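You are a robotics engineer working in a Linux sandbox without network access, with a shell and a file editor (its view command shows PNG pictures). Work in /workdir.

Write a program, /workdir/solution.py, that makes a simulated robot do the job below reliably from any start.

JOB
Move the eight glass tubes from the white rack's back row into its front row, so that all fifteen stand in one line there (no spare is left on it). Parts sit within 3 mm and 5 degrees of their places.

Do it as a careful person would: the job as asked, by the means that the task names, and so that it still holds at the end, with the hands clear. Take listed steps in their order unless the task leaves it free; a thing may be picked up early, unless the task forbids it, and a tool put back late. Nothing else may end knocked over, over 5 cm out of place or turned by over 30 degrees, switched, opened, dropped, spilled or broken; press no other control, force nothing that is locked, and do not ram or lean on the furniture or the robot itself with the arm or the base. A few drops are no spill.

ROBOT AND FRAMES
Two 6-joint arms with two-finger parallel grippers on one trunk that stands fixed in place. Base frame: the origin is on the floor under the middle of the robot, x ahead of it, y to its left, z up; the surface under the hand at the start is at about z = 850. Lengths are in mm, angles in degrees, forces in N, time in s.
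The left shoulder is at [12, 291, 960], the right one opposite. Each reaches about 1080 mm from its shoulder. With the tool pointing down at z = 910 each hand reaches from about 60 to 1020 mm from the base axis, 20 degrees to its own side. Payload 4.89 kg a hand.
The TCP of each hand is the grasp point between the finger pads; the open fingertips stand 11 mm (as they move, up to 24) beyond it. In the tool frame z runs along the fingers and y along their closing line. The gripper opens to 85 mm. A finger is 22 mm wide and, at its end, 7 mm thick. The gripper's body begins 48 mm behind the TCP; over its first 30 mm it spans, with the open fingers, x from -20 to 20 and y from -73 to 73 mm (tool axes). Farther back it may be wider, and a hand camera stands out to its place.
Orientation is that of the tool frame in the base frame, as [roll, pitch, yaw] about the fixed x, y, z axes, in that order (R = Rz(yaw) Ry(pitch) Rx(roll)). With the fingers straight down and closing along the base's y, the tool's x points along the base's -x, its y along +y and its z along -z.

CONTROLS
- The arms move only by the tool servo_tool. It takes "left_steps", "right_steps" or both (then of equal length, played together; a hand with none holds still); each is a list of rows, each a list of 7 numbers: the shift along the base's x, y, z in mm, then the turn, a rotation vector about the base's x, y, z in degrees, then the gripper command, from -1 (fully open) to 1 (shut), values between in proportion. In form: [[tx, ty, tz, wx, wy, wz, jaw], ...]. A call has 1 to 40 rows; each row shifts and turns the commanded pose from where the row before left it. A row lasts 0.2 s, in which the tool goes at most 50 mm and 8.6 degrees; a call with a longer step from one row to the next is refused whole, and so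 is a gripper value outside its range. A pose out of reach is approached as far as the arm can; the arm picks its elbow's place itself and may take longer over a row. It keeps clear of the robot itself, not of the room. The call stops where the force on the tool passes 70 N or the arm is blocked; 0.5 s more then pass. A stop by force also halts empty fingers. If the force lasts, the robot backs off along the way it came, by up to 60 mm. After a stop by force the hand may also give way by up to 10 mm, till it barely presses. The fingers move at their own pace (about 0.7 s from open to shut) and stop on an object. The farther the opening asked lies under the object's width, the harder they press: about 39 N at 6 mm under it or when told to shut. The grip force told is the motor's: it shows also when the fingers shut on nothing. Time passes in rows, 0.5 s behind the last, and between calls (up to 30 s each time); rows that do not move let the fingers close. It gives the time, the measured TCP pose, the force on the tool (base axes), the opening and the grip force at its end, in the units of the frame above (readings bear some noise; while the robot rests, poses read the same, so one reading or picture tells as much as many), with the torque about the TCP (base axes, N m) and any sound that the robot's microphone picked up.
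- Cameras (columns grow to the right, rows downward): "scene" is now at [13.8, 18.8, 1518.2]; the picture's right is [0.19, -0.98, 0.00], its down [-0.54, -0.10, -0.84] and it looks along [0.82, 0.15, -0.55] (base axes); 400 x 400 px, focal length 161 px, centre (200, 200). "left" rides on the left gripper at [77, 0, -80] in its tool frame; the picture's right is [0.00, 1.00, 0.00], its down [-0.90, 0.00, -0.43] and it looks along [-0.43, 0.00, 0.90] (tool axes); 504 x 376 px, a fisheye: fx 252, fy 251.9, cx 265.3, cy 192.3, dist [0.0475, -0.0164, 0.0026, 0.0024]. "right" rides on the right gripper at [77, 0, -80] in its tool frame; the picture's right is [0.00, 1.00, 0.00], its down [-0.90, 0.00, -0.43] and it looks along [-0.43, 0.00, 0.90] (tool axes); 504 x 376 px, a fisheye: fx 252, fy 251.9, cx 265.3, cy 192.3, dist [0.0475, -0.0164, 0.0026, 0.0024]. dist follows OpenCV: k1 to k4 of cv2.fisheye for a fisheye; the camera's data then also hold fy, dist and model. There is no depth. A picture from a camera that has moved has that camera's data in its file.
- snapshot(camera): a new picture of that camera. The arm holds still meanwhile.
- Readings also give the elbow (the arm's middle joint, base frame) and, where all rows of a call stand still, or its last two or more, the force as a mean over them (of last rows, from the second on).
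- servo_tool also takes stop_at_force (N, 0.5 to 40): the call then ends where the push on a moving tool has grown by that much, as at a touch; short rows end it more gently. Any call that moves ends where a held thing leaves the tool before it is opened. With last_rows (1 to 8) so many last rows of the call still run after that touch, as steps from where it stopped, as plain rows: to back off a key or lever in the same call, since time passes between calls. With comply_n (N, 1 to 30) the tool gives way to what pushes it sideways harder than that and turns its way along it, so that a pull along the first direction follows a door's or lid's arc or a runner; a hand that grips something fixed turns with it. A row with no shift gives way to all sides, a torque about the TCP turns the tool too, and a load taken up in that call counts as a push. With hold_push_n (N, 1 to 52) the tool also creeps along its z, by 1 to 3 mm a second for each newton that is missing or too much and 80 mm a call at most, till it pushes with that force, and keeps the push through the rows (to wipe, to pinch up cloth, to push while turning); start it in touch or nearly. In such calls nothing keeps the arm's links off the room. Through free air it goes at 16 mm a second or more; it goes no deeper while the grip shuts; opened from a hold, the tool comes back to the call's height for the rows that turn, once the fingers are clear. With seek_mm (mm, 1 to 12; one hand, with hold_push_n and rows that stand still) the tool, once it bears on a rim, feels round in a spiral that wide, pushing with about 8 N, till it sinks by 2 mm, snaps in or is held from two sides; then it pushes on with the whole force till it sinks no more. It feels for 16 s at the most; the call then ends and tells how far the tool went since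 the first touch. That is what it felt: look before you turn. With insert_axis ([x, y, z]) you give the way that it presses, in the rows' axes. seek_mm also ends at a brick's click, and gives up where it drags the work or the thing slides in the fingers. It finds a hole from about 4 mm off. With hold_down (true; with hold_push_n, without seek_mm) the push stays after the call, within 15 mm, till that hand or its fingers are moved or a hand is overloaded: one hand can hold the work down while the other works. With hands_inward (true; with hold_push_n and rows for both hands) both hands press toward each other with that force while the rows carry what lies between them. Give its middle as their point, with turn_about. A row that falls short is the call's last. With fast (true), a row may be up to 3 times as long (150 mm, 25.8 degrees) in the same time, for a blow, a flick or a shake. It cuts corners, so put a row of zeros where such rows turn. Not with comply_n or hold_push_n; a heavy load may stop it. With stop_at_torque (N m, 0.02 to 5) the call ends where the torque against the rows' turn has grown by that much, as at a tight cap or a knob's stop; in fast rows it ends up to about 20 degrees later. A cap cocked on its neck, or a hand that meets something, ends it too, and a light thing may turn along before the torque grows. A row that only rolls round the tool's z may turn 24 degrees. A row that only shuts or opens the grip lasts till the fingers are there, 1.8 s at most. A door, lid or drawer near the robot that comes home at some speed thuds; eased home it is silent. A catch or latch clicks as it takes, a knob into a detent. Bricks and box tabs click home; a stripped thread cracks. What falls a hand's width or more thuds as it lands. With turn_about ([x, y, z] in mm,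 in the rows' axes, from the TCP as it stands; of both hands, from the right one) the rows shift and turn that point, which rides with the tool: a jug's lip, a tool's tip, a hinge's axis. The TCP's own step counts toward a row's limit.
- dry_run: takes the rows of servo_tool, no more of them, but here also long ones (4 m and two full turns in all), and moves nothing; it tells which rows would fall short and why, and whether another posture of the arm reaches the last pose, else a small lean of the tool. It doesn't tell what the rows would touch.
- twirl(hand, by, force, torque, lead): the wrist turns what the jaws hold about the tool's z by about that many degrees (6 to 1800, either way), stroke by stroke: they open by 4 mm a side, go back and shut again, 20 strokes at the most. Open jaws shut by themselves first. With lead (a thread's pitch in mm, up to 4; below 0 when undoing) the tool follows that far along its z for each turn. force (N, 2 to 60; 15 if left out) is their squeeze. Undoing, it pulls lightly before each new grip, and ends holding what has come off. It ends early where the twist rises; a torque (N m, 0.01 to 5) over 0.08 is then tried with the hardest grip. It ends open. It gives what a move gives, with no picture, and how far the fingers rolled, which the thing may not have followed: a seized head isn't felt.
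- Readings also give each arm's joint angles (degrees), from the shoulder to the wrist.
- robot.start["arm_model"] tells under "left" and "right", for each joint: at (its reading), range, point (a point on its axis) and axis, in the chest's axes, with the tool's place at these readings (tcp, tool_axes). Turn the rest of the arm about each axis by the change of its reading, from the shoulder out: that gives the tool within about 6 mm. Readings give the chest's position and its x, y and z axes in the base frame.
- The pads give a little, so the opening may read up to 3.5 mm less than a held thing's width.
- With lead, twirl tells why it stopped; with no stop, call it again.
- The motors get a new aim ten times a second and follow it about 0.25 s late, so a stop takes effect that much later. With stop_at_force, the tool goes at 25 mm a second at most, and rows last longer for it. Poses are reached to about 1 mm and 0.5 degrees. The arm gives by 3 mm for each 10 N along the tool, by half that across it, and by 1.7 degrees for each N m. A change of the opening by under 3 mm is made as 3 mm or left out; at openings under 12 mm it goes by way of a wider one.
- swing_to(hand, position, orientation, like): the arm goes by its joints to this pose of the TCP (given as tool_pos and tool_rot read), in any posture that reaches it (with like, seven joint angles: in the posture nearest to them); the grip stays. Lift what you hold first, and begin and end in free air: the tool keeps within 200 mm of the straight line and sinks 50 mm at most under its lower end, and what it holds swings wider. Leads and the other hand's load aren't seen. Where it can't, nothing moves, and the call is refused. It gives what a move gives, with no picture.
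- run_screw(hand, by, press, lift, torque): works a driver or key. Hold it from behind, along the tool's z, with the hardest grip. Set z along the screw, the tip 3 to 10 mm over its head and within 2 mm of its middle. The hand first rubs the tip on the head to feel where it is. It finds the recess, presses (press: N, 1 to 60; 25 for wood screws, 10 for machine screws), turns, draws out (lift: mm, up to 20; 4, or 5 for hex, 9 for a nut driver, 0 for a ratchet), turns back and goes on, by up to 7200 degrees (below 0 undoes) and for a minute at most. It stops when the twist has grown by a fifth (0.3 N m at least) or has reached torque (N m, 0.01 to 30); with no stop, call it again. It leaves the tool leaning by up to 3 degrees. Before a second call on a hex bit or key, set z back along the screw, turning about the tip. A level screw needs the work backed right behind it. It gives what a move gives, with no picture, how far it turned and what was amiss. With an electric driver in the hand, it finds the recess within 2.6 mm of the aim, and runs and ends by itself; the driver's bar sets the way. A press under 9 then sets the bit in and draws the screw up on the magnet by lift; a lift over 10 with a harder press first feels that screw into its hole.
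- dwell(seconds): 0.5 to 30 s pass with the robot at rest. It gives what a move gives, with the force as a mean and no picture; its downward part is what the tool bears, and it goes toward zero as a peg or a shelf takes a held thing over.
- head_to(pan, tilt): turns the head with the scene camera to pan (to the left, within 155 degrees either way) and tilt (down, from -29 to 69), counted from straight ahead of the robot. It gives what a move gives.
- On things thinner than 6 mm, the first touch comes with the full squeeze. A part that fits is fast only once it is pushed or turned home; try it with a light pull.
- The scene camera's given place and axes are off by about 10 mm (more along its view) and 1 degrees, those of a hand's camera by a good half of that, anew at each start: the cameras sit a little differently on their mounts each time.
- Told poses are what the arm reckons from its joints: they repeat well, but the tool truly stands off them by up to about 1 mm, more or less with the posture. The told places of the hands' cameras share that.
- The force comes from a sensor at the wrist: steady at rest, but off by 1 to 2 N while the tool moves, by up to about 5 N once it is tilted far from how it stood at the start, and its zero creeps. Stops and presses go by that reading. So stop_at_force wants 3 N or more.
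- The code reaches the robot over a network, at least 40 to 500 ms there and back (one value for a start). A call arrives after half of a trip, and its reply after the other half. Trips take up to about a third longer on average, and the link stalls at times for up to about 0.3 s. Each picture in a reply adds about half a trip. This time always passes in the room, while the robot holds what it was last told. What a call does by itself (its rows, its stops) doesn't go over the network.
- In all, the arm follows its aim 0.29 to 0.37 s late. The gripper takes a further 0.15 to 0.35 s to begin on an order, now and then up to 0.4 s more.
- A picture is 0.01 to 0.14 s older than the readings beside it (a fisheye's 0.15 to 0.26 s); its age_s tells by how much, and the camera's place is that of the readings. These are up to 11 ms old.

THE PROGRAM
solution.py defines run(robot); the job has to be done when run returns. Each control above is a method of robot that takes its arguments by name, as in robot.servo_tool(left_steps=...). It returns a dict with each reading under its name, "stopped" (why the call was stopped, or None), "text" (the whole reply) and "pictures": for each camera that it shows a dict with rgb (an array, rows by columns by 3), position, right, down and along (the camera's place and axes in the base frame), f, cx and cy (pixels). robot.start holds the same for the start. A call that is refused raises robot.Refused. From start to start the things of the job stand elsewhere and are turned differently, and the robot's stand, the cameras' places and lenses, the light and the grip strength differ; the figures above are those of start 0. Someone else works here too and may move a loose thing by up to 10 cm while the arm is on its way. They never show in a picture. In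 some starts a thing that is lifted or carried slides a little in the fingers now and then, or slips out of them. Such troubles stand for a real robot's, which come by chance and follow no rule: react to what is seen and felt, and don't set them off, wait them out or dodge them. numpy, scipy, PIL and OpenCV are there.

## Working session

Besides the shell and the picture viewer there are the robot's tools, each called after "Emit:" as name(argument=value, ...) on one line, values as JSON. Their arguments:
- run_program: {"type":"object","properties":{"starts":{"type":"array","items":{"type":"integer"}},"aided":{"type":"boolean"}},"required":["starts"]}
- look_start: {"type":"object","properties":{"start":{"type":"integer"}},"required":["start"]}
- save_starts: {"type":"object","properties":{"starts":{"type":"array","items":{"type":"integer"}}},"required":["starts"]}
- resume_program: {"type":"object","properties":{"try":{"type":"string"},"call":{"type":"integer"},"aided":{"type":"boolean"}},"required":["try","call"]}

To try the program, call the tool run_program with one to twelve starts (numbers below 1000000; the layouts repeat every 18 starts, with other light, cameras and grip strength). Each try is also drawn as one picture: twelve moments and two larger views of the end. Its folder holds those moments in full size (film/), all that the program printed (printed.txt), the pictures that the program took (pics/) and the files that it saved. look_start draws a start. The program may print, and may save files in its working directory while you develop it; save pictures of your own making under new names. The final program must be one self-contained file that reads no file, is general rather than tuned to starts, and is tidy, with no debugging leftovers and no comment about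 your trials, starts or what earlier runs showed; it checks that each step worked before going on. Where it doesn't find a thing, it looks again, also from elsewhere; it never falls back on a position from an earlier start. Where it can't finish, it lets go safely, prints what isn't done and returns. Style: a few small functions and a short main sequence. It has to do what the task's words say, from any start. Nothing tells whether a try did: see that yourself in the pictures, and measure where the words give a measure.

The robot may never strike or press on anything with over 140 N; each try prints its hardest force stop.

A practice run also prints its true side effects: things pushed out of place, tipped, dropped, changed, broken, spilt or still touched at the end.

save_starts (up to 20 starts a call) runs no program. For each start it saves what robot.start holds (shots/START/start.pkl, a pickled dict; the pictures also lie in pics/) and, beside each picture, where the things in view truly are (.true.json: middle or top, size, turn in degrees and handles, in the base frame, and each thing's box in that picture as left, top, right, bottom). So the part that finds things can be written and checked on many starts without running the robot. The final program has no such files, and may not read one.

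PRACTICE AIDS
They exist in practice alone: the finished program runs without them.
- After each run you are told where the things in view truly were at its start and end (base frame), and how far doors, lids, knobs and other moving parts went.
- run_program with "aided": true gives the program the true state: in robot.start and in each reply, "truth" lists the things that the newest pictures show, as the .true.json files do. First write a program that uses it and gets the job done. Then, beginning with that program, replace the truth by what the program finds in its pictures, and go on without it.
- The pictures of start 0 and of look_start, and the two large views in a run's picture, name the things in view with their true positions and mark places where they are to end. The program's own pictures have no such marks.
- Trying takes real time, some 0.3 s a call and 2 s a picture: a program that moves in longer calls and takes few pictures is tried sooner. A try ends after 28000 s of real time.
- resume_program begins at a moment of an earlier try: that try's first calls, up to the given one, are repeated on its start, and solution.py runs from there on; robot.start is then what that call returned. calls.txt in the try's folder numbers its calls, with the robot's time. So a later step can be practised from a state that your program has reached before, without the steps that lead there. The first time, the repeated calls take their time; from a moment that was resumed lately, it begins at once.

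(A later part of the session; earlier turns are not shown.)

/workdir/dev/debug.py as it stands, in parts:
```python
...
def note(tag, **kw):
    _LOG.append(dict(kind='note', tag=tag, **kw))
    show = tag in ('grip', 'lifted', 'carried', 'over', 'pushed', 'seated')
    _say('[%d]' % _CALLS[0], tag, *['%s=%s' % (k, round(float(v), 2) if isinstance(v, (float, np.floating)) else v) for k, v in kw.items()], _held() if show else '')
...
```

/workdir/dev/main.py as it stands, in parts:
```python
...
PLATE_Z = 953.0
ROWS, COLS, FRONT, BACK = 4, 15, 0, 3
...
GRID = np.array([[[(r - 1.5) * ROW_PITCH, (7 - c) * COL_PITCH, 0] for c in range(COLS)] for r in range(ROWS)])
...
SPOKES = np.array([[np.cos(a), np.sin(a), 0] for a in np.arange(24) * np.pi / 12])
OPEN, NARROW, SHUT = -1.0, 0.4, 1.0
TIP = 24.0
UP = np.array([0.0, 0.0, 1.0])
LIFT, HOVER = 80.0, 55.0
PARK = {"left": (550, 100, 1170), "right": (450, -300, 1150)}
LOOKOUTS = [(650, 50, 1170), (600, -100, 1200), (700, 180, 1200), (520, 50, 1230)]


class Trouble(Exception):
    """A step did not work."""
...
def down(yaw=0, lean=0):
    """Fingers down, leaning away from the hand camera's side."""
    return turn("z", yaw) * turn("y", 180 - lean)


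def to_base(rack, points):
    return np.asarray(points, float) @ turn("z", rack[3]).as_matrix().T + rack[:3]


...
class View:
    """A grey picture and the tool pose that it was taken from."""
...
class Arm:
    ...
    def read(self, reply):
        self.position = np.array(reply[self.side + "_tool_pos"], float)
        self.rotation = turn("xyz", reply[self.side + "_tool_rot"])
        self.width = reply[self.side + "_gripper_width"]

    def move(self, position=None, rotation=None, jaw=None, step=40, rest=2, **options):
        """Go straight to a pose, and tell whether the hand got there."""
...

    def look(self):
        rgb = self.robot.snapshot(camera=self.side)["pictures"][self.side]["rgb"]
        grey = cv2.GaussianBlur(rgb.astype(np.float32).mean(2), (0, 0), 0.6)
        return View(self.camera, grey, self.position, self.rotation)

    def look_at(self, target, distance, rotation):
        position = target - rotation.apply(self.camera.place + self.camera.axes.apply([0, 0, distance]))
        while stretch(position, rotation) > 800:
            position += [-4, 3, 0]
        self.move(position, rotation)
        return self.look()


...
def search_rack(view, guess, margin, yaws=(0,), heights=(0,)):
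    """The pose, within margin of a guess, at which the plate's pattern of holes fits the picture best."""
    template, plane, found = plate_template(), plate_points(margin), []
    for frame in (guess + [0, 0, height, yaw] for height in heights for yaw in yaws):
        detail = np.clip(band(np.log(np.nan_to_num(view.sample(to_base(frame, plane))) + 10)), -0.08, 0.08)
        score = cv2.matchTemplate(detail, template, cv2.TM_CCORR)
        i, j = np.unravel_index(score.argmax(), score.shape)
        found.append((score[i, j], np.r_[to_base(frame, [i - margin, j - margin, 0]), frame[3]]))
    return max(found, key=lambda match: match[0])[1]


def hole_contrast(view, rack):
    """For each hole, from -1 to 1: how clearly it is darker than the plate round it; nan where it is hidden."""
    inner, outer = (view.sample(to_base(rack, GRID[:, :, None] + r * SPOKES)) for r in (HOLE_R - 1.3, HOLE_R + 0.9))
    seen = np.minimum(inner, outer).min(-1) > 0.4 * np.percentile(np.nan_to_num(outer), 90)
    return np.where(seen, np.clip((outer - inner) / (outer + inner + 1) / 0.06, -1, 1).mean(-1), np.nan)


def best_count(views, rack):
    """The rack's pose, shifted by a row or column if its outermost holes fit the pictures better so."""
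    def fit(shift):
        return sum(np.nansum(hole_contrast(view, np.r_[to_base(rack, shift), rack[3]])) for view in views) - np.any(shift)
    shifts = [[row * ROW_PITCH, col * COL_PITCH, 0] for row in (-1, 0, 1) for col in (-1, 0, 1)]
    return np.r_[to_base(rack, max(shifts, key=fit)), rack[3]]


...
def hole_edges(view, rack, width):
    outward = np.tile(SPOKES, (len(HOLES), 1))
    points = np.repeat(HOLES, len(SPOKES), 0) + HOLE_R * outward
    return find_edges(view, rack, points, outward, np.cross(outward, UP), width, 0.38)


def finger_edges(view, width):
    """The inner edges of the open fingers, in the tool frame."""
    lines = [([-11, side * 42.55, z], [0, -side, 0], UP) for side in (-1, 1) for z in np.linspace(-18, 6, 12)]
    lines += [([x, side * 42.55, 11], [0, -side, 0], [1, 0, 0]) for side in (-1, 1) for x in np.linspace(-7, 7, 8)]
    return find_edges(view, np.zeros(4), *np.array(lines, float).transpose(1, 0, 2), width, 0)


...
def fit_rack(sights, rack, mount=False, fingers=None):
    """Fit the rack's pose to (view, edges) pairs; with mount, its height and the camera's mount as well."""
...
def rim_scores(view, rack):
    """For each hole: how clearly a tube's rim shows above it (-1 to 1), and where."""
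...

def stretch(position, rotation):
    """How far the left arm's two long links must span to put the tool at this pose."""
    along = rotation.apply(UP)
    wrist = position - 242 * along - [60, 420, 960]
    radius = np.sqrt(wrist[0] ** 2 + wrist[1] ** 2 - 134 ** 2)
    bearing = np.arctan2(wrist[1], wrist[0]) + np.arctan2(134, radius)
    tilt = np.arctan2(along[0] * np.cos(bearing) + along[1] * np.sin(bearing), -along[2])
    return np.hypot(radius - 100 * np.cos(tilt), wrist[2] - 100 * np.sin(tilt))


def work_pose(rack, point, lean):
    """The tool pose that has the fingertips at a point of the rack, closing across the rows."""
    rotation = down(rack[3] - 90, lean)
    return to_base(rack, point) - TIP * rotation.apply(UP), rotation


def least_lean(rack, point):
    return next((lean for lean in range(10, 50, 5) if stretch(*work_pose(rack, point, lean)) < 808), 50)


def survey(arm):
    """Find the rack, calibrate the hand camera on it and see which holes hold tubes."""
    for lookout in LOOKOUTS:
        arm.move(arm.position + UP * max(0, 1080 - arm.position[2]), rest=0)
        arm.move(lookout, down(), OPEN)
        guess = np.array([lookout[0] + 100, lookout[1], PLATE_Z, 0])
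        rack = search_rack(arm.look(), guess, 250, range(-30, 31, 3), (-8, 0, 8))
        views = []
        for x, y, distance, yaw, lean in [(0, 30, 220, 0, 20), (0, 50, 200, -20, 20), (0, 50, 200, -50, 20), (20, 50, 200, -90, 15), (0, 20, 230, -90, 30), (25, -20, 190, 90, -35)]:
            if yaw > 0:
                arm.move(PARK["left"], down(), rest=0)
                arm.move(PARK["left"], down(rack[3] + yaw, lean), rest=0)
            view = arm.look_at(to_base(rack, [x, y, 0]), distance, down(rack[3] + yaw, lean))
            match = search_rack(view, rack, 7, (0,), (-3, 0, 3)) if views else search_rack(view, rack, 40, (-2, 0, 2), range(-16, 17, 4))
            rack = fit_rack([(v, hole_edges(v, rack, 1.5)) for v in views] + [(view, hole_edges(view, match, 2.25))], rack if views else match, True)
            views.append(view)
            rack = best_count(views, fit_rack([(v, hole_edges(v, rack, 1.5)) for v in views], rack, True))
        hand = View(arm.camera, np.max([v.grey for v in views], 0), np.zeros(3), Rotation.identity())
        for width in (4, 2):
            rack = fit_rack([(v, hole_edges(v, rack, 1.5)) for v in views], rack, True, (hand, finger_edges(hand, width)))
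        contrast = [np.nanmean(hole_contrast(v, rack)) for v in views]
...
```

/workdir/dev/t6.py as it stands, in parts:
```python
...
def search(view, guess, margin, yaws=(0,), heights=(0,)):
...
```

```bash
cd /workdir && cat > dev/slides.py <<'E'
import sys,glob,re,numpy as np
for f in sorted(sum([glob.glob('runs/%s*/notes.txt'%p)+glob.glob('runs/%s*/printed.txt'%p) for p in sys.argv[1:]],[])):
    g=None; worst=np.zeros(3); n=0; mv=0
    for line in open(f):
        m=re.search(r'\] (grip|lifted|carried|over) .*tube-tip \[(.*?)\] tilt (\d+)',line)
        if m:
            v=np.array(m.group(2).split(),float)
            if m.group(1)=='grip': g=v; n+=1
            else:
                d=v-g; worst=np.where(abs(d)>abs(worst),d,worst)
    if n: print(f,n,worst.round(1))
E
python3 dev/slides.py 007 008 009
```

```text
runs/007_start0/printed.txt 8 [-0.8  0.7  1.1]
runs/007_start17/printed.txt 1 [ 0.4 -0.8  0.5]
runs/007_start2/printed.txt 1 [0.7 1.  0.5]
runs/007_start9/printed.txt 1 [-0.8 -0.4  0.8]
runs/008_start17/printed.txt 7 [-0.7  1.2  1.1]
runs/008_start3/printed.txt 8 [0.6 0.9 1.3]
runs/008_start5/printed.txt 5 [ 0.6 -1.1  1. ]
runs/008_start9/printed.txt 7 [-0.8 -0.8  1.2]
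runs/009_start1/notes.txt 8 [-0.8  0.8  1.2]
runs/009_start11/notes.txt 8 [-1.   0.8  1.3]
runs/009_start2/notes.txt 8 [ 1.1 -1.2  1.3]
runs/009_start4/notes.txt 8 [1.1 1.  1.1]
runs/009_start6/notes.txt 8 [-1.   0.8  1.1]
runs/009_start7/notes.txt 8 [1.  1.2 1.3]
runs/009_start8/notes.txt 8 [ 0.9 -0.9  1.1]
```

```bash
cd /workdir && cp dev/main.py dev/main_v1.py && python3 - <<'E'
s=open('dev/main.py').read()
head=s[:s.index('def stretch(')]
head=head.replace('''LIFT, HOVER = 80.0, 55.0
PARK = {"left": (550, 100, 1170), "right": (450, -300, 1150)}
LOOKOUTS = [(650, 50, 1170), (600, -100, 1200), (700, 180, 1200), (520, 50, 1230)]
''','''HOVER = 55.0
ENTRY, LIFT, CARRY = 73.0, 80.0, 110.0
PARK = {"left": (550, 100, 1170), "right": (450, -300, 1150)}
LOOKOUTS = [(740, 130, 1140), (720, 10, 1140), (740, 250, 1160), (620, 130, 1160), (800, 160, 1140)]
CLOSE_LOOKS = [(0, 30, 210, -90, 20), (0, 30, 200, -65, 25), (0, 30, 200, -115, 25), (25, 50, 170, -90, 10),
               (25, 50, 190, 90, -35), (25, -20, 190, 90, -35)]
NUDGES = [(0, 0, 0)] + [radius * SPOKES[10 * k % 24] for radius in (0.9, 1.5, 2.2) for k in range(6)]
''')
head=head.replace('''    def look(self):''','''    def go(self, position=None, rotation=None, jaw=None, step=40, rest=0):
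        """Move through free air. Wide turns are made near the body, where the arm has room for them."""
        if rotation is not None and (rotation * self.aim[1].inv()).magnitude() > np.radians(70):
            self.move(PARK[self.side], down(), rest=0)
            self.move(PARK[self.side], rotation, rest=0)
        if not self.move(position, rotation, jaw, step, rest):
            raise Trouble(f"the {self.side} hand did not get where it was sent")

    def lower(self, position):
        """Go gently to a position, stopping at a touch; tell how far above it the hand ended."""
        self.move(position, step=4, stop_at_force=4)
        return self.position[2] - position[2]

    def rise(self):
        self.move(self.aim[0] + UP * max(0, PLATE_Z + 100 - self.aim[0][2]), step=15, rest=0)

    def holds_tube(self):
        return self.jaw == SHUT and 9 < self.width < 14

    def look(self):''')
head=head.replace("        self.move(position, rotation)\n        return self.look()","        self.go(position, rotation, rest=2)\n        return self.look()")
head=head.replace("        score = cv2.matchTemplate(detail, template, cv2.TM_CCORR)\n","        score = cv2.matchTemplate(detail, template, cv2.TM_CCORR) / (template ** 2).sum()\n")
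head=head.replace("    return max(found, key=lambda match: match[0])[1]","    return max(found, key=lambda match: match[0])")
head=head.replace("def best_count(views, rack):","def best_count(views, rack, doubt):").replace("- np.any(shift)","- doubt * np.any(shift)")
rest='''def stretch(position, rotation):
    """How far the left arm's two long links must span to put the tool at this pose."""
    along = rotation.apply(UP)
    wrist = position - 242 * along - [60, 420, 960]
    radius = np.sqrt(wrist[0] ** 2 + wrist[1] ** 2 - 134 ** 2)
    bearing = np.arctan2(wrist[1], wrist[0]) + np.arctan2(134, radius)
    tilt = np.arctan2(along[0] * np.cos(bearing) + along[1] * np.sin(bearing), -along[2])
    return np.hypot(radius - 100 * np.cos(tilt), wrist[2] - 100 * np.sin(tilt))


def refine(views, rack, mount=False, fingers=None):
    for width in (2.25, 1.5):
        rack = fit_rack([(view, hole_edges(view, rack, width)) for view in views], rack, mount, fingers)
    return rack


def find_rack(arm):
    """Look for the rack from one place after another, and confirm it from nearer by."""
    for lookout in LOOKOUTS:
        arm.rise()
        arm.go(lookout, down(-90, 20), rest=2)
        guess = np.array([lookout[0], lookout[1] - 130, PLATE_Z, 0])
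        score, rack = search_rack(arm.look(), guess, 220, range(-30, 31, 3), (-8, 0, 8))
        note("lookout", score=score, rack=rack)
        if score > 0.075:
            view = arm.look_at(to_base(rack, [0, 30, 0]), 280, down(rack[3] - 90, 15))
            score, rack = search_rack(view, np.r_[rack[:2], PLATE_Z, rack[3]], 60, (-2, 0, 2), range(-16, 17, 4))
            note("nearer", score=score, rack=rack)
            if score > 0.1:
                return view, rack
    raise Trouble("the rack was not found")


def calibrate(arm, rack):
    """Look at the rack from several sides, and fit its pose and the camera's mount to all the pictures."""
    views, arm.camera.error = [], np.zeros(6)
    for x, y, distance, yaw, lean in CLOSE_LOOKS:
        view = arm.look_at(to_base(rack, [x, y, 0]), distance, down(rack[3] + yaw, lean))
        if views:
            match = search_rack(view, rack, 7, (0,), (-3, 0, 3))[1]
        else:
            match = rack = search_rack(view, np.r_[rack[:2], PLATE_Z, rack[3]], 60, (-2, 0, 2), range(-20, 21, 4))[1]
        rack = fit_rack([(v, hole_edges(v, rack, 1.5)) for v in views] + [(view, hole_edges(view, match, 2.25))], rack, True)
        views.append(view)
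        rack = best_count(views, fit_rack([(v, hole_edges(v, rack, 1.5)) for v in views], rack, True), 1)
    hand = View(arm.camera, np.max([v.grey for v in views], 0), np.zeros(3), Rotation.identity())
    rack = refine(views, rack, True, (hand, finger_edges(hand, 3)))
    contrast = [np.nanmean(hole_contrast(v, rack)[1:3]) for v in views]
    note("survey", rack=rack, error=arm.camera.error, contrast=np.array(contrast))
    if not min(contrast) > 0.3:
        raise Trouble("the pictures of the rack do not agree")
    return views, rack


def survey(arm):
    """The rack's pose, and for each hole whether a tube stands in it."""
    arm.go(jaw=OPEN)
    views, rack = calibrate(arm, find_rack(arm)[1])
    views.append(arm.look_at(to_base(rack, [0, 30, 0]), 200, down(rack[3] - 35, 20)))
    scores = np.max([rim_scores(view, rack)[0] for view in views[3:]], 0)
    note("rims", least=scores[scores > 0.3].min(), most=scores[scores <= 0.3].max(), n=(scores > 0.3).sum(), front=scores[0].round(1))
    return rack, scores > 0.3


def track(view, rack):
    """The rack's exact pose in a new picture, or None if it is no longer about where it was."""
    old, rack = rack, refine([view], rack)
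    note("track", moved=rack - old, rows=np.nanmean(hole_contrast(view, rack), 1))
    if np.nanmean(hole_contrast(view, rack)[1:3]) > 0.4 and np.allclose(best_count([view], rack, 3), rack):
        return rack


# Moving a tube

class Grip:
    """A way of holding a tube: the fingers close across the row and lean so far that the arm reaches."""

    def __init__(self, rack, source, target):
        for self.lean in range(10, 51, 5):
            sine, cosine = np.sin(np.radians(self.lean)), np.cos(np.radians(self.lean))
            self.beside = np.array([0, 11 * cosine - 9, 0])
            self.height = 20 if 0 in (source[1], target[1]) else 7 + 11 * sine
            if max(stretch(*self.pose(rack, GRID[hole], LIFT)) for hole in (source, target)) < 808:
                break

    def pose(self, rack, point, lift):
        rotation = down(rack[3] - 90, self.lean)
        return to_base(rack, point + self.beside + UP * (self.height + lift)) - TIP * rotation.apply(UP), rotation

    def hover(self, rack, point):
        return self.pose(rack, point, HOVER - self.height)


def pick(arm, rack, grip, hole):
    """Draw the tube out of a hole."""
    arm.go(*grip.hover(rack, GRID[hole]), NARROW, rest=2)
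    rack = track(arm.look(), rack)
    if rack is None:
        raise Trouble("the rack has moved")
    arm.go(*grip.hover(rack, GRID[hole]))
    if arm.lower(grip.pose(rack, GRID[hole], 0)[0]) > 3:
        raise Trouble("the fingers met something on their way to the tube")
    arm.go(jaw=SHUT)
    note("grip", width=arm.width)
    if not arm.holds_tube():
        raise Trouble("no tube between the fingers")
    arm.go(*grip.pose(rack, GRID[hole], LIFT), step=15)
    arm.go(*grip.pose(rack, GRID[hole] * [0, 1, 0], CARRY), step=15)
    note("lifted", width=arm.width)
    return rack


def aim_at(arm, rack, grip, hole):
    """Bring the held tube over a hole, finding the rack again if it has moved."""
    for _ in range(3):
        arm.go(*grip.pose(rack, GRID[hole], CARRY), step=25, rest=2)
        note("carried", width=arm.width)
        if not arm.holds_tube():
            raise Trouble("the tube slipped out of the fingers")
        seen = track(arm.look(), rack)
        if seen is not None:
            return seen
        view, rack = find_rack(arm)
        rack = best_count([view], refine([view], np.r_[rack[:2], PLATE_Z, rack[3]]), 1)
    raise Trouble("the rack does not stay in sight")


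def put(arm, rack, grip, hole):
    """Slide the held tube into a hole and let go; where its foot catches, back off and try beside."""
    rack = aim_at(arm, rack, grip, hole)
    arm.go(*grip.pose(rack, GRID[hole], LIFT), step=15, rest=1)
    note("over")
    gap = LIFT
    for nudge in NUDGES:
        arm.go(*grip.pose(rack, GRID[hole] + nudge, min(gap + 3, LIFT)), step=3, rest=1)
        gap = arm.lower(grip.pose(rack, GRID[hole] + nudge, 0.5)[0])
        note("pushed", gap=gap)
        if not arm.holds_tube():
            raise Trouble("the tube slipped out of the fingers")
        if gap < 12:
            arm.go(jaw=NARROW, rest=1)
            arm.go(*grip.hover(rack, GRID[hole]), step=15)
            return rack
    raise Trouble("the tube does not go in")


def check_standing(arm, rack, grip, hole):
    """From over the back row, see that a tube stands in a front hole at its proper height."""
    arm.go(*grip.hover(rack, GRID[BACK, hole[1]]), rest=2)
    view = arm.look()
    rack = track(view, rack)
    if rack is not None: note("seated", score=rim_scores(view, rack)[0][hole])
    if rack is None or rim_scores(view, rack)[0][hole] < 0.3:
        raise Trouble("the tube is not seen in its hole")
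    return rack


def fill_front_row(arm, rack, tubes):
    """Fill from the right and take from the left, so that the fingers always have a free side."""
    while not tubes[FRONT].all():
        target = FRONT, np.flatnonzero(~tubes[FRONT])[-1]
        sources = [(row, col) for row in (FRONT, BACK, 2, 1) for col in np.flatnonzero(tubes[row]) if row or col < target[1]]
        if not sources:
            return
        grip = Grip(rack, sources[0], target)
        note("transfer", source=sources[0], target=target, lean=grip.lean)
        rack = pick(arm, rack, grip, sources[0])
        rack = put(arm, rack, grip, target)
        rack = check_standing(arm, rack, grip, target)
        tubes[sources[0]], tubes[target] = False, True


def run(robot):
    arm = Arm(robot, "left")
    Arm(robot, "right").move(PARK["right"], down())
    for _ in range(4):
        try:
            rack, tubes = survey(arm)
            if tubes[FRONT].all():
                print("done")
                break
            if tubes.sum() != COLS:
                raise Trouble("not fifteen")
            fill_front_row(arm, rack, tubes)
        except Trouble as trouble:
            print(trouble); note("trouble", what=str(trouble))
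            if arm.holds_tube():
                return
            arm.move(jaw=NARROW)
            arm.rise()
    arm.move(PARK["left"], down())
'''
open('dev/main.py','w').write(head+rest)
E
cat dev/main.py dev/debug.py > solution.py; python3 -c "import solution"
```

```text
(no output)
```

Emit:
run_program(starts=[10,20,27,33,46,19,35,38])

```text
start 10: the program ran to its end; ended at 349 s after 180 calls; force stops 0; side effects: none; picture: runs/011_start10/film.png
truly, at the start (base frame, mm): glass test tube middle [847.0, 156.0, 937.0], turned -90.0 degrees; glass test tube middle [847.0, 141.0, 937.0], turned -90.0 degrees; glass test tube middle [847.0, 126.0, 937.0], turned -90.0 degrees; glass test tube middle [847.0, 111.0, 937.0], turned -90.0 degrees; glass test tube middle [847.0, 96.0, 937.0], turned -90.0 degrees; glass test tube middle [847.0, 80.0, 937.0], turned -90.0 degrees; glass test tube middle [847.0, 65.0, 937.0], turned -90.0 degrees; glass test tube middle [847.0, 50.0, 937.0], turned -90.0 degrees; glass test tube middle [782.0, 35.0, 937.0], turned -90.0 degrees; glass test tube middle [782.0, 19.0, 937.0], turned -90.0 degrees; glass test tube middle [782.0, 4.0, 937.0], turned -90.0 degrees; glass test tube middle [782.0, -11.0, 937.0], turned -90.0 degrees; glass test tube middle [782.0, -26.0, 937.0], turned -90.0 degrees; glass test tube middle [782.0, -42.0, 937.0], turned -90.0 degrees; glass test tube middle [783.0, -56.0, 937.0], turned -90.0 degrees; blank tube middle [822.0, 431.0, 905.0], turned -106.0 degrees
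truly, at the end (base frame, mm): glass test tube middle [781.0, 50.0, 937.0], turned -90.0 degrees; glass test tube middle [781.0, 65.0, 937.0], turned -90.0 degrees; glass test tube middle [781.0, 81.0, 937.0], turned -90.0 degrees; glass test tube middle [781.0, 96.0, 937.0], turned -90.0 degrees; glass test tube middle [781.0, 111.0, 937.0], turned -90.0 degrees; glass test tube middle [781.0, 126.0, 937.0], turned -90.0 degrees; glass test tube middle [782.0, 141.0, 937.0], turned -90.0 degrees; glass test tube middle [781.0, 156.0, 937.0], turned -90.0 degrees; glass test tube middle [782.0, 35.0, 937.0], turned -90.0 degrees; glass test tube middle [782.0, 20.0, 937.0], turned -90.0 degrees; glass test tube middle [782.0, 4.0, 937.0], turned -90.0 degrees; glass test tube middle [782.0, -11.0, 937.0], turned -90.0 degrees; glass test tube middle [782.0, -26.0, 937.0], turned -90.0 degrees; glass test tube middle [782.0, -41.0, 937.0], turned -90.0 degrees; glass test tube middle [782.0, -57.0, 937.0], turned -90.0 degrees; glass test tube middle [875.0, 523.0, 905.0], turned -106.0 degrees
done
pushes 8 grips 8 rims [(0.62, 0.11, 15), (0.77, 0.15, 15)]

start 20: the program ran to its end; ended at 412 s after 228 calls; force stops 0; side effects: none; picture: runs/011_start20/film.png
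truly, at the start (base frame, mm): glass test tube middle [847.0, 6.0, 937.0], turned -90.0 degrees; glass test tube middle [847.0, -9.0, 937.0], turned -90.0 degrees; glass test tube middle [847.0, -24.0, 937.0], turned -90.0 degrees; glass test tube middle [847.0, -39.0, 937.0], turned -90.0 degrees; glass test tube middle [847.0, -54.0, 937.0], turned -90.0 degrees; glass test tube middle [782.0, -131.0, 937.0], turned -90.0 degrees; glass test tube middle [782.0, -146.0, 937.0], turned -90.0 degrees; glass test tube middle [782.0, -161.0, 937.0], turned -90.0 degrees; glass test tube middle [782.0, -176.0, 937.0], turned -90.0 degrees; glass test tube middle [782.0, -192.0, 937.0], turned -90.0 degrees; glass test tube middle [782.0, -206.0, 937.0], turned -90.0 degrees; glass test tube middle [846.0, 368.0, 905.0], turned -64.0 degrees; white test tube rack middle [814.0, -91.0, 908.0], turned -90.0 degrees
truly, at the end (base frame, mm): glass test tube middle [782.0, -100.0, 937.0], turned -90.0 degrees; glass test tube middle [782.0, -85.0, 937.0], turned -90.0 degrees; glass test tube middle [782.0, -70.0, 937.0], turned -90.0 degrees; glass test tube middle [782.0, -54.0, 937.0], turned -88.0 degrees; glass test tube middle [782.0, -39.0, 937.0], turned -91.0 degrees; glass test tube middle [782.0, -24.0, 937.0], turned -90.0 degrees; glass test tube middle [782.0, -9.0, 937.0], turned -89.0 degrees; glass test tube middle [782.0, 6.0, 937.0], turned -90.0 degrees; glass test tube middle [782.0, -115.0, 937.0], turned -90.0 degrees; glass test tube middle [782.0, -130.0, 937.0], turned -90.0 degrees; glass test tube middle [782.0, -145.0, 937.0], turned -90.0 degrees; glass test tube middle [782.0, -161.0, 937.0], turned -90.0 degrees; glass test tube middle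 [782.0, -176.0, 937.0], turned -90.0 degrees; glass test tube middle [782.0, -191.0, 937.0], turned -90.0 degrees; glass test tube middle [782.0, -207.0, 937.0], turned -90.0 degrees; glass test tube middle [823.0, 415.0, 905.0], turned -64.0 degrees
REACH 42
the left hand did not get where it was sent
REACH 44
REACH 46
the left hand did not get where it was sent
done
pushes 13 grips 8 rims [(0.76, 0.14, 15), (0.64, 0.14, 15), (0.76, 0.15, 15)]

start 27: the program ran to its end; ended at 316 s after 188 calls; force stops 0; side effects: none; picture: runs/011_start27/film.png
truly, at the start (base frame, mm): glass test tube middle [847.0, 206.0, 937.0], turned -90.0 degrees; glass test tube middle [847.0, 191.0, 937.0], turned -90.0 degrees; glass test tube middle [847.0, 176.0, 937.0], turned -90.0 degrees; glass test tube middle [847.0, 161.0, 937.0], turned -90.0 degrees; glass test tube middle [847.0, 146.0, 937.0], turned -90.0 degrees; glass test tube middle [847.0, 130.0, 937.0], turned -90.0 degrees; glass test tube middle [847.0, 115.0, 937.0], turned -90.0 degrees; glass test tube middle [847.0, 100.0, 937.0], turned -90.0 degrees; glass test tube middle [782.0, 85.0, 937.0], turned -90.0 degrees; glass test tube middle [782.0, 69.0, 937.0], turned -90.0 degrees; glass test tube middle [782.0, 54.0, 937.0], turned -90.0 degrees; glass test tube middle [782.0, 39.0, 937.0], turned -90.0 degrees; glass test tube middle [782.0, 24.0, 937.0], turned -90.0 degrees; glass test tube middle [782.0, 8.0, 937.0], turned -90.0 degrees; glass test tube middle [783.0, -6.0, 937.0], turned -90.0 degrees; glass test tube middle [875.0, 630.0, 905.0], turned -88.0 degrees
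truly, at the end (base frame, mm): glass test tube middle [781.0, 101.0, 937.0], turned -90.0 degrees; glass test tube middle [781.0, 116.0, 937.0], turned -90.0 degrees; glass test tube middle [782.0, 131.0, 937.0], turned -90.0 degrees; glass test tube middle [782.0, 146.0, 937.0], turned -88.0 degrees; glass test tube middle [782.0, 161.0, 937.0], turned -88.0 degrees; glass test tube middle [782.0, 177.0, 937.0], turned -88.0 degrees; glass test tube middle [782.0, 192.0, 937.0], turned -90.0 degrees; glass test tube middle [782.0, 207.0, 937.0], turned -89.0 degrees; glass test tube middle [782.0, 86.0, 937.0], turned -90.0 degrees; glass test tube middle [782.0, 70.0, 937.0], turned -90.0 degrees; glass test tube middle [782.0, 55.0, 937.0], turned -90.0 degrees; glass test tube middle [782.0, 40.0, 937.0], turned -90.0 degrees; glass test tube middle [782.0, 25.0, 937.0], turned -90.0 degrees; glass test tube middle [782.0, 10.0, 937.0], turned -90.0 degrees; glass test tube middle [782.0, -6.0, 937.0], turned -90.0 degrees; glass test tube middle [877.0, 578.0, 905.0], turned -88.0 degrees
done
pushes 12 grips 8 rims [(0.51, 0.21, 15), (0.39, 0.12, 15)]

start 33: the program ran to its end; ended at 424 s after 241 calls; force stops 0; side effects: none; picture: runs/011_start33/film.png
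truly, at the start (base frame, mm): glass test tube middle [847.0, 56.0, 937.0], turned -90.0 degrees; glass test tube middle [847.0, 41.0, 937.0], turned -90.0 degrees; glass test tube middle [847.0, 26.0, 937.0], turned -90.0 degrees; glass test tube middle [847.0, 11.0, 937.0], turned -90.0 degrees; glass test tube middle [847.0, -4.0, 937.0], turned -90.0 degrees; glass test tube middle [847.0, -20.0, 937.0], turned -90.0 degrees; glass test tube middle [847.0, -35.0, 937.0], turned -90.0 degrees; glass test tube middle [847.0, -50.0, 937.0], turned -90.0 degrees; glass test tube middle [782.0, -65.0, 937.0], turned -90.0 degrees; glass test tube middle [782.0, -81.0, 937.0], turned -90.0 degrees; glass test tube middle [782.0, -96.0, 937.0], turned -90.0 degrees; glass test tube middle [782.0, -111.0, 937.0], turned -90.0 degrees; glass test tube middle [782.0, -126.0, 937.0], turned -90.0 degrees; glass test tube middle [782.0, -142.0, 937.0], turned -90.0 degrees; glass test tube middle [782.0, -156.0, 937.0], turned -90.0 degrees; glass test tube middle [802.0, 460.0, 905.0], turned -94.0 degrees
truly, at the end (base frame, mm): glass test tube middle [781.0, -49.0, 937.0], turned -90.0 degrees; glass test tube middle [781.0, -34.0, 937.0], turned -90.0 degrees; glass test tube middle [781.0, -19.0, 937.0], turned -90.0 degrees; glass test tube middle [782.0, -3.0, 937.0], turned -90.0 degrees; glass test tube middle [782.0, 12.0, 937.0], turned -90.0 degrees; glass test tube middle [782.0, 27.0, 937.0], turned -90.0 degrees; glass test tube middle [781.0, 43.0, 937.0], turned -90.0 degrees; glass test tube middle [781.0, 58.0, 937.0], turned -89.0 degrees; glass test tube middle [782.0, -64.0, 937.0], turned -90.0 degrees; glass test tube middle [782.0, -79.0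, 937.0], turned -90.0 degrees; glass test tube middle [782.0, -94.0, 937.0], turned -90.0 degrees; glass test tube middle [782.0, -110.0, 937.0], turned -90.0 degrees; glass test tube middle [782.0, -125.0, 937.0], turned -90.0 degrees; glass test tube middle [782.0, -140.0, 937.0], turned -90.0 degrees; glass test tube middle [782.0, -155.0, 937.0], turned -90.0 degrees; glass test tube middle [802.0, 460.0, 905.0], turned -94.0 degrees
REACH 42
the left hand did not get where it was sent
REACH 44
REACH 46
the left hand did not get where it was sent
done
pushes 14 grips 8 rims [(0.5, 0.12, 15), (0.56, 0.17, 15), (0.52, 0.12, 15), (0.61, 0.1, 15)]

start 46: the program ran to its end; ended at 334 s after 188 calls; force stops 0; side effects: none; picture: runs/011_start46/film.png
truly, at the start (base frame, mm): glass test tube middle [847.0, 156.0, 937.0], turned -90.0 degrees; glass test tube middle [847.0, 141.0, 937.0], turned -90.0 degrees; glass test tube middle [847.0, 126.0, 937.0], turned -90.0 degrees; glass test tube middle [847.0, 111.0, 937.0], turned -90.0 degrees; glass test tube middle [847.0, 96.0, 937.0], turned -90.0 degrees; glass test tube middle [847.0, 80.0, 937.0], turned -90.0 degrees; glass test tube middle [782.0, -26.0, 937.0], turned -90.0 degrees; glass test tube middle [782.0, -42.0, 937.0], turned -90.0 degrees; glass test tube middle [783.0, -56.0, 937.0], turned -90.0 degrees; glass test tube middle [875.0, 523.0, 905.0], turned -106.0 degrees; glass test tube middle [861.0, 473.0, 905.0], turned -106.0 degrees
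truly, at the end (base frame, mm): glass test tube middle [781.0, 50.0, 937.0], turned -90.0 degrees; glass test tube middle [781.0, 65.0, 937.0], turned -90.0 degrees; glass test tube middle [781.0, 80.0, 937.0], turned -90.0 degrees; glass test tube middle [780.0, 96.0, 937.0], turned -90.0 degrees; glass test tube middle [780.0, 111.0, 937.0], turned -90.0 degrees; glass test tube middle [781.0, 126.0, 937.0], turned -90.0 degrees; glass test tube middle [781.0, 141.0, 937.0], turned -90.0 degrees; glass test tube middle [781.0, 156.0, 937.0], turned -90.0 degrees; glass test tube middle [781.0, 34.0, 937.0], turned -90.0 degrees; glass test tube middle [782.0, 20.0, 937.0], turned -90.0 degrees; glass test tube middle [782.0, 4.0, 937.0], turned -90.0 degrees; glass test tube middle [782.0, -11.0, 937.0], turned -90.0 degrees; glass test tube middle [782.0, -26.0, 937.0], turned -90.0 degrees; glass test tube middle [782.0, -41.0, 937.0], turned -90.0 degrees; glass test tube middle [782.0, -56.0, 937.0], turned -90.0 degrees; glass test tube middle [875.0, 523.0, 905.0], turned -106.0 degrees
done
pushes 12 grips 8 rims [(0.52, 0.23, 15), (0.59, 0.18, 15)]

start 19: the program ran to its end; ended at 372 s after 205 calls; force stops 0; side effects: none; picture: runs/011_start19/film.png
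truly, at the start (base frame, mm): glass test tube middle [697.0, 56.0, 937.0], turned -90.0 degrees; glass test tube middle [697.0, 41.0, 937.0], turned -90.0 degrees; glass test tube middle [697.0, 26.0, 937.0], turned -90.0 degrees; glass test tube middle [697.0, 11.0, 937.0], turned -90.0 degrees; glass test tube middle [697.0, -4.0, 937.0], turned -90.0 degrees; glass test tube middle [697.0, -20.0, 937.0], turned -90.0 degrees; glass test tube middle [697.0, -35.0, 937.0], turned -90.0 degrees; glass test tube middle [697.0, -50.0, 937.0], turned -90.0 degrees; glass test tube middle [632.0, -65.0, 937.0], turned -90.0 degrees; glass test tube middle [632.0, -81.0, 937.0], turned -90.0 degrees; glass test tube middle [632.0, -96.0, 937.0], turned -90.0 degrees; glass test tube middle [632.0, -111.0, 937.0], turned -90.0 degrees; glass test tube middle [632.0, -126.0, 937.0], turned -90.0 degrees; glass test tube middle [632.0, -141.0, 937.0], turned -90.0 degrees; glass test tube middle [632.0, -156.0, 937.0], turned -90.0 degrees; glass test tube middle [685.0, 497.0, 905.0], turned -85.0 degrees
truly, at the end (base frame, mm): glass test tube middle [631.0, -50.0, 937.0], turned -90.0 degrees; glass test tube middle [632.0, -35.0, 937.0], turned -90.0 degrees; glass test tube middle [631.0, -20.0, 937.0], turned -90.0 degrees; glass test tube middle [631.0, -4.0, 937.0], turned -90.0 degrees; glass test tube middle [631.0, 10.0, 937.0], turned -90.0 degrees; glass test tube middle [632.0, 25.0, 937.0], turned -90.0 degrees; glass test tube middle [630.0, 40.0, 937.0], turned -89.0 degrees; glass test tube middle [632.0, 55.0, 937.0], turned -89.0 degrees; glass test tube middle [632.0, -65.0, 937.0], turned -90.0 degrees; glass test tube middle [632.0, -80.0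, 937.0], turned -90.0 degrees; glass test tube middle [632.0, -96.0, 937.0], turned -90.0 degrees; glass test tube middle [632.0, -111.0, 937.0], turned -90.0 degrees; glass test tube middle [632.0, -126.0, 937.0], turned -90.0 degrees; glass test tube middle [632.0, -141.0, 937.0], turned -90.0 degrees; glass test tube middle [633.0, -156.0, 937.0], turned -90.0 degrees; glass test tube middle [685.0, 497.0, 905.0], turned -85.0 degrees
the left hand did not get where it was sent
done
pushes 8 grips 8 rims [(0.73, 0.09, 15), (0.74, 0.17, 15), (0.69, 0.12, 15)]

start 35: the program ran to its end; ended at 307 s after 182 calls; force stops 0; side effects: none; picture: runs/011_start35/film.png
truly, at the start (base frame, mm): glass test tube middle [747.0, 6.0, 937.0], turned -90.0 degrees; glass test tube middle [747.0, -9.0, 937.0], turned -90.0 degrees; glass test tube middle [747.0, -24.0, 937.0], turned -90.0 degrees; glass test tube middle [747.0, -39.0, 937.0], turned -90.0 degrees; glass test tube middle [747.0, -54.0, 937.0], turned -90.0 degrees; glass test tube middle [747.0, -70.0, 937.0], turned -90.0 degrees; glass test tube middle [747.0, -85.0, 937.0], turned -90.0 degrees; glass test tube middle [747.0, -100.0, 937.0], turned -90.0 degrees; glass test tube middle [682.0, -115.0, 937.0], turned -90.0 degrees; glass test tube middle [682.0, -131.0, 937.0], turned -90.0 degrees; glass test tube middle [682.0, -146.0, 937.0], turned -90.0 degrees; glass test tube middle [682.0, -161.0, 937.0], turned -90.0 degrees; glass test tube middle [682.0, -176.0, 937.0], turned -90.0 degrees; glass test tube middle [682.0, -192.0, 937.0], turned -90.0 degrees; glass test tube middle [682.0, -206.0, 937.0], turned -90.0 degrees; glass test tube middle [698.0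, 320.0, 905.0], turned -82.0 degrees
truly, at the end (base frame, mm): glass test tube middle [683.0, -100.0, 937.0], turned -90.0 degrees; glass test tube middle [683.0, -85.0, 937.0], turned -90.0 degrees; glass test tube middle [681.0, -69.0, 937.0], turned -90.0 degrees; glass test tube middle [683.0, -54.0, 937.0], turned -90.0 degrees; glass test tube middle [681.0, -39.0, 937.0], turned -89.0 degrees; glass test tube middle [681.0, -24.0, 937.0], turned -89.0 degrees; glass test tube middle [683.0, -9.0, 937.0], turned -90.0 degrees; glass test tube middle [682.0, 6.0, 937.0], turned -90.0 degrees; glass test tube middle [683.0, -115.0, 937.0], turned -90.0 degrees; glass test tube middle [683.0, -130.0, 937.0], turned -90.0 degrees; glass test tube middle [683.0, -145.0, 937.0], turned -90.0 degrees; glass test tube middle [683.0, -161.0, 937.0], turned -90.0 degrees; glass test tube middle [683.0, -176.0, 937.0], turned -90.0 degrees; glass test tube middle [683.0, -191.0, 937.0], turned -90.0 degrees; glass test tube middle [683.0, -206.0, 937.0], turned -90.0 degrees; glass test tube middle [705.0, 269.0, 905.0], turned -82.0 degrees
done
pushes 9 grips 8 rims [(0.76, 0.12, 15), (0.75, 0.13, 15)]

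start 38: the program ran to its end; ended at 346 s after 194 calls; force stops 0; side effects: none; picture: runs/011_start38/film.png
truly, at the start (base frame, mm): glass test tube middle [847.0, 6.0, 937.0], turned -90.0 degrees; glass test tube middle [847.0, -9.0, 937.0], turned -90.0 degrees; glass test tube middle [847.0, -24.0, 937.0], turned -90.0 degrees; glass test tube middle [847.0, -39.0, 937.0], turned -90.0 degrees; glass test tube middle [847.0, -54.0, 937.0], turned -90.0 degrees; glass test tube middle [847.0, -70.0, 937.0], turned -90.0 degrees; glass test tube middle [847.0, -85.0, 937.0], turned -90.0 degrees; glass test tube middle [847.0, -100.0, 937.0], turned -90.0 degrees; glass test tube middle [782.0, -115.0, 937.0], turned -90.0 degrees; glass test tube middle [782.0, -131.0, 937.0], turned -90.0 degrees; glass test tube middle [782.0, -146.0, 937.0], turned -90.0 degrees; glass test tube middle [782.0, -161.0, 937.0], turned -90.0 degrees; glass test tube middle [782.0, -176.0, 937.0], turned -90.0 degrees; glass test tube middle [782.0, -192.0, 937.0], turned -90.0 degrees; glass test tube middle [782.0, -206.0, 937.0], turned -90.0 degrees; glass test tube middle [823.0, 415.0, 905.0], turned -64.0 degrees
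truly, at the end (base frame, mm): glass test tube middle [782.0, -99.0, 937.0], turned -90.0 degrees; glass test tube middle [780.0, -84.0, 937.0], turned -90.0 degrees; glass test tube middle [780.0, -68.0, 937.0], turned -90.0 degrees; glass test tube middle [780.0, -53.0, 937.0], turned -91.0 degrees; glass test tube middle [782.0, -38.0, 937.0], turned -90.0 degrees; glass test tube middle [781.0, -22.0, 937.0], turned -89.0 degrees; glass test tube middle [780.0, -7.0, 937.0], turned -89.0 degrees; glass test tube middle [781.0, 8.0, 937.0], turned -89.0 degrees; glass test tube middle [782.0, -115.0, 937.0], turned -90.0 degrees; glass test tube middle [782.0, -129.0, 937.0], turned -90.0 degrees; glass test tube middle [782.0, -144.0, 937.0], turned -90.0 degrees; glass test tube middle [782.0, -159.0, 937.0], turned -90.0 degrees; glass test tube middle [782.0, -174.0, 937.0], turned -90.0 degrees; glass test tube middle [782.0, -190.0, 937.0], turned -90.0 degrees; glass test tube middle [782.0, -205.0, 937.0], turned -90.0 degrees; glass test tube middle [823.0, 415.0, 905.0], turned -64.0 degrees
done
pushes 15 grips 8 rims [(0.53, 0.1, 15), (0.61, 0.11, 15)]
```

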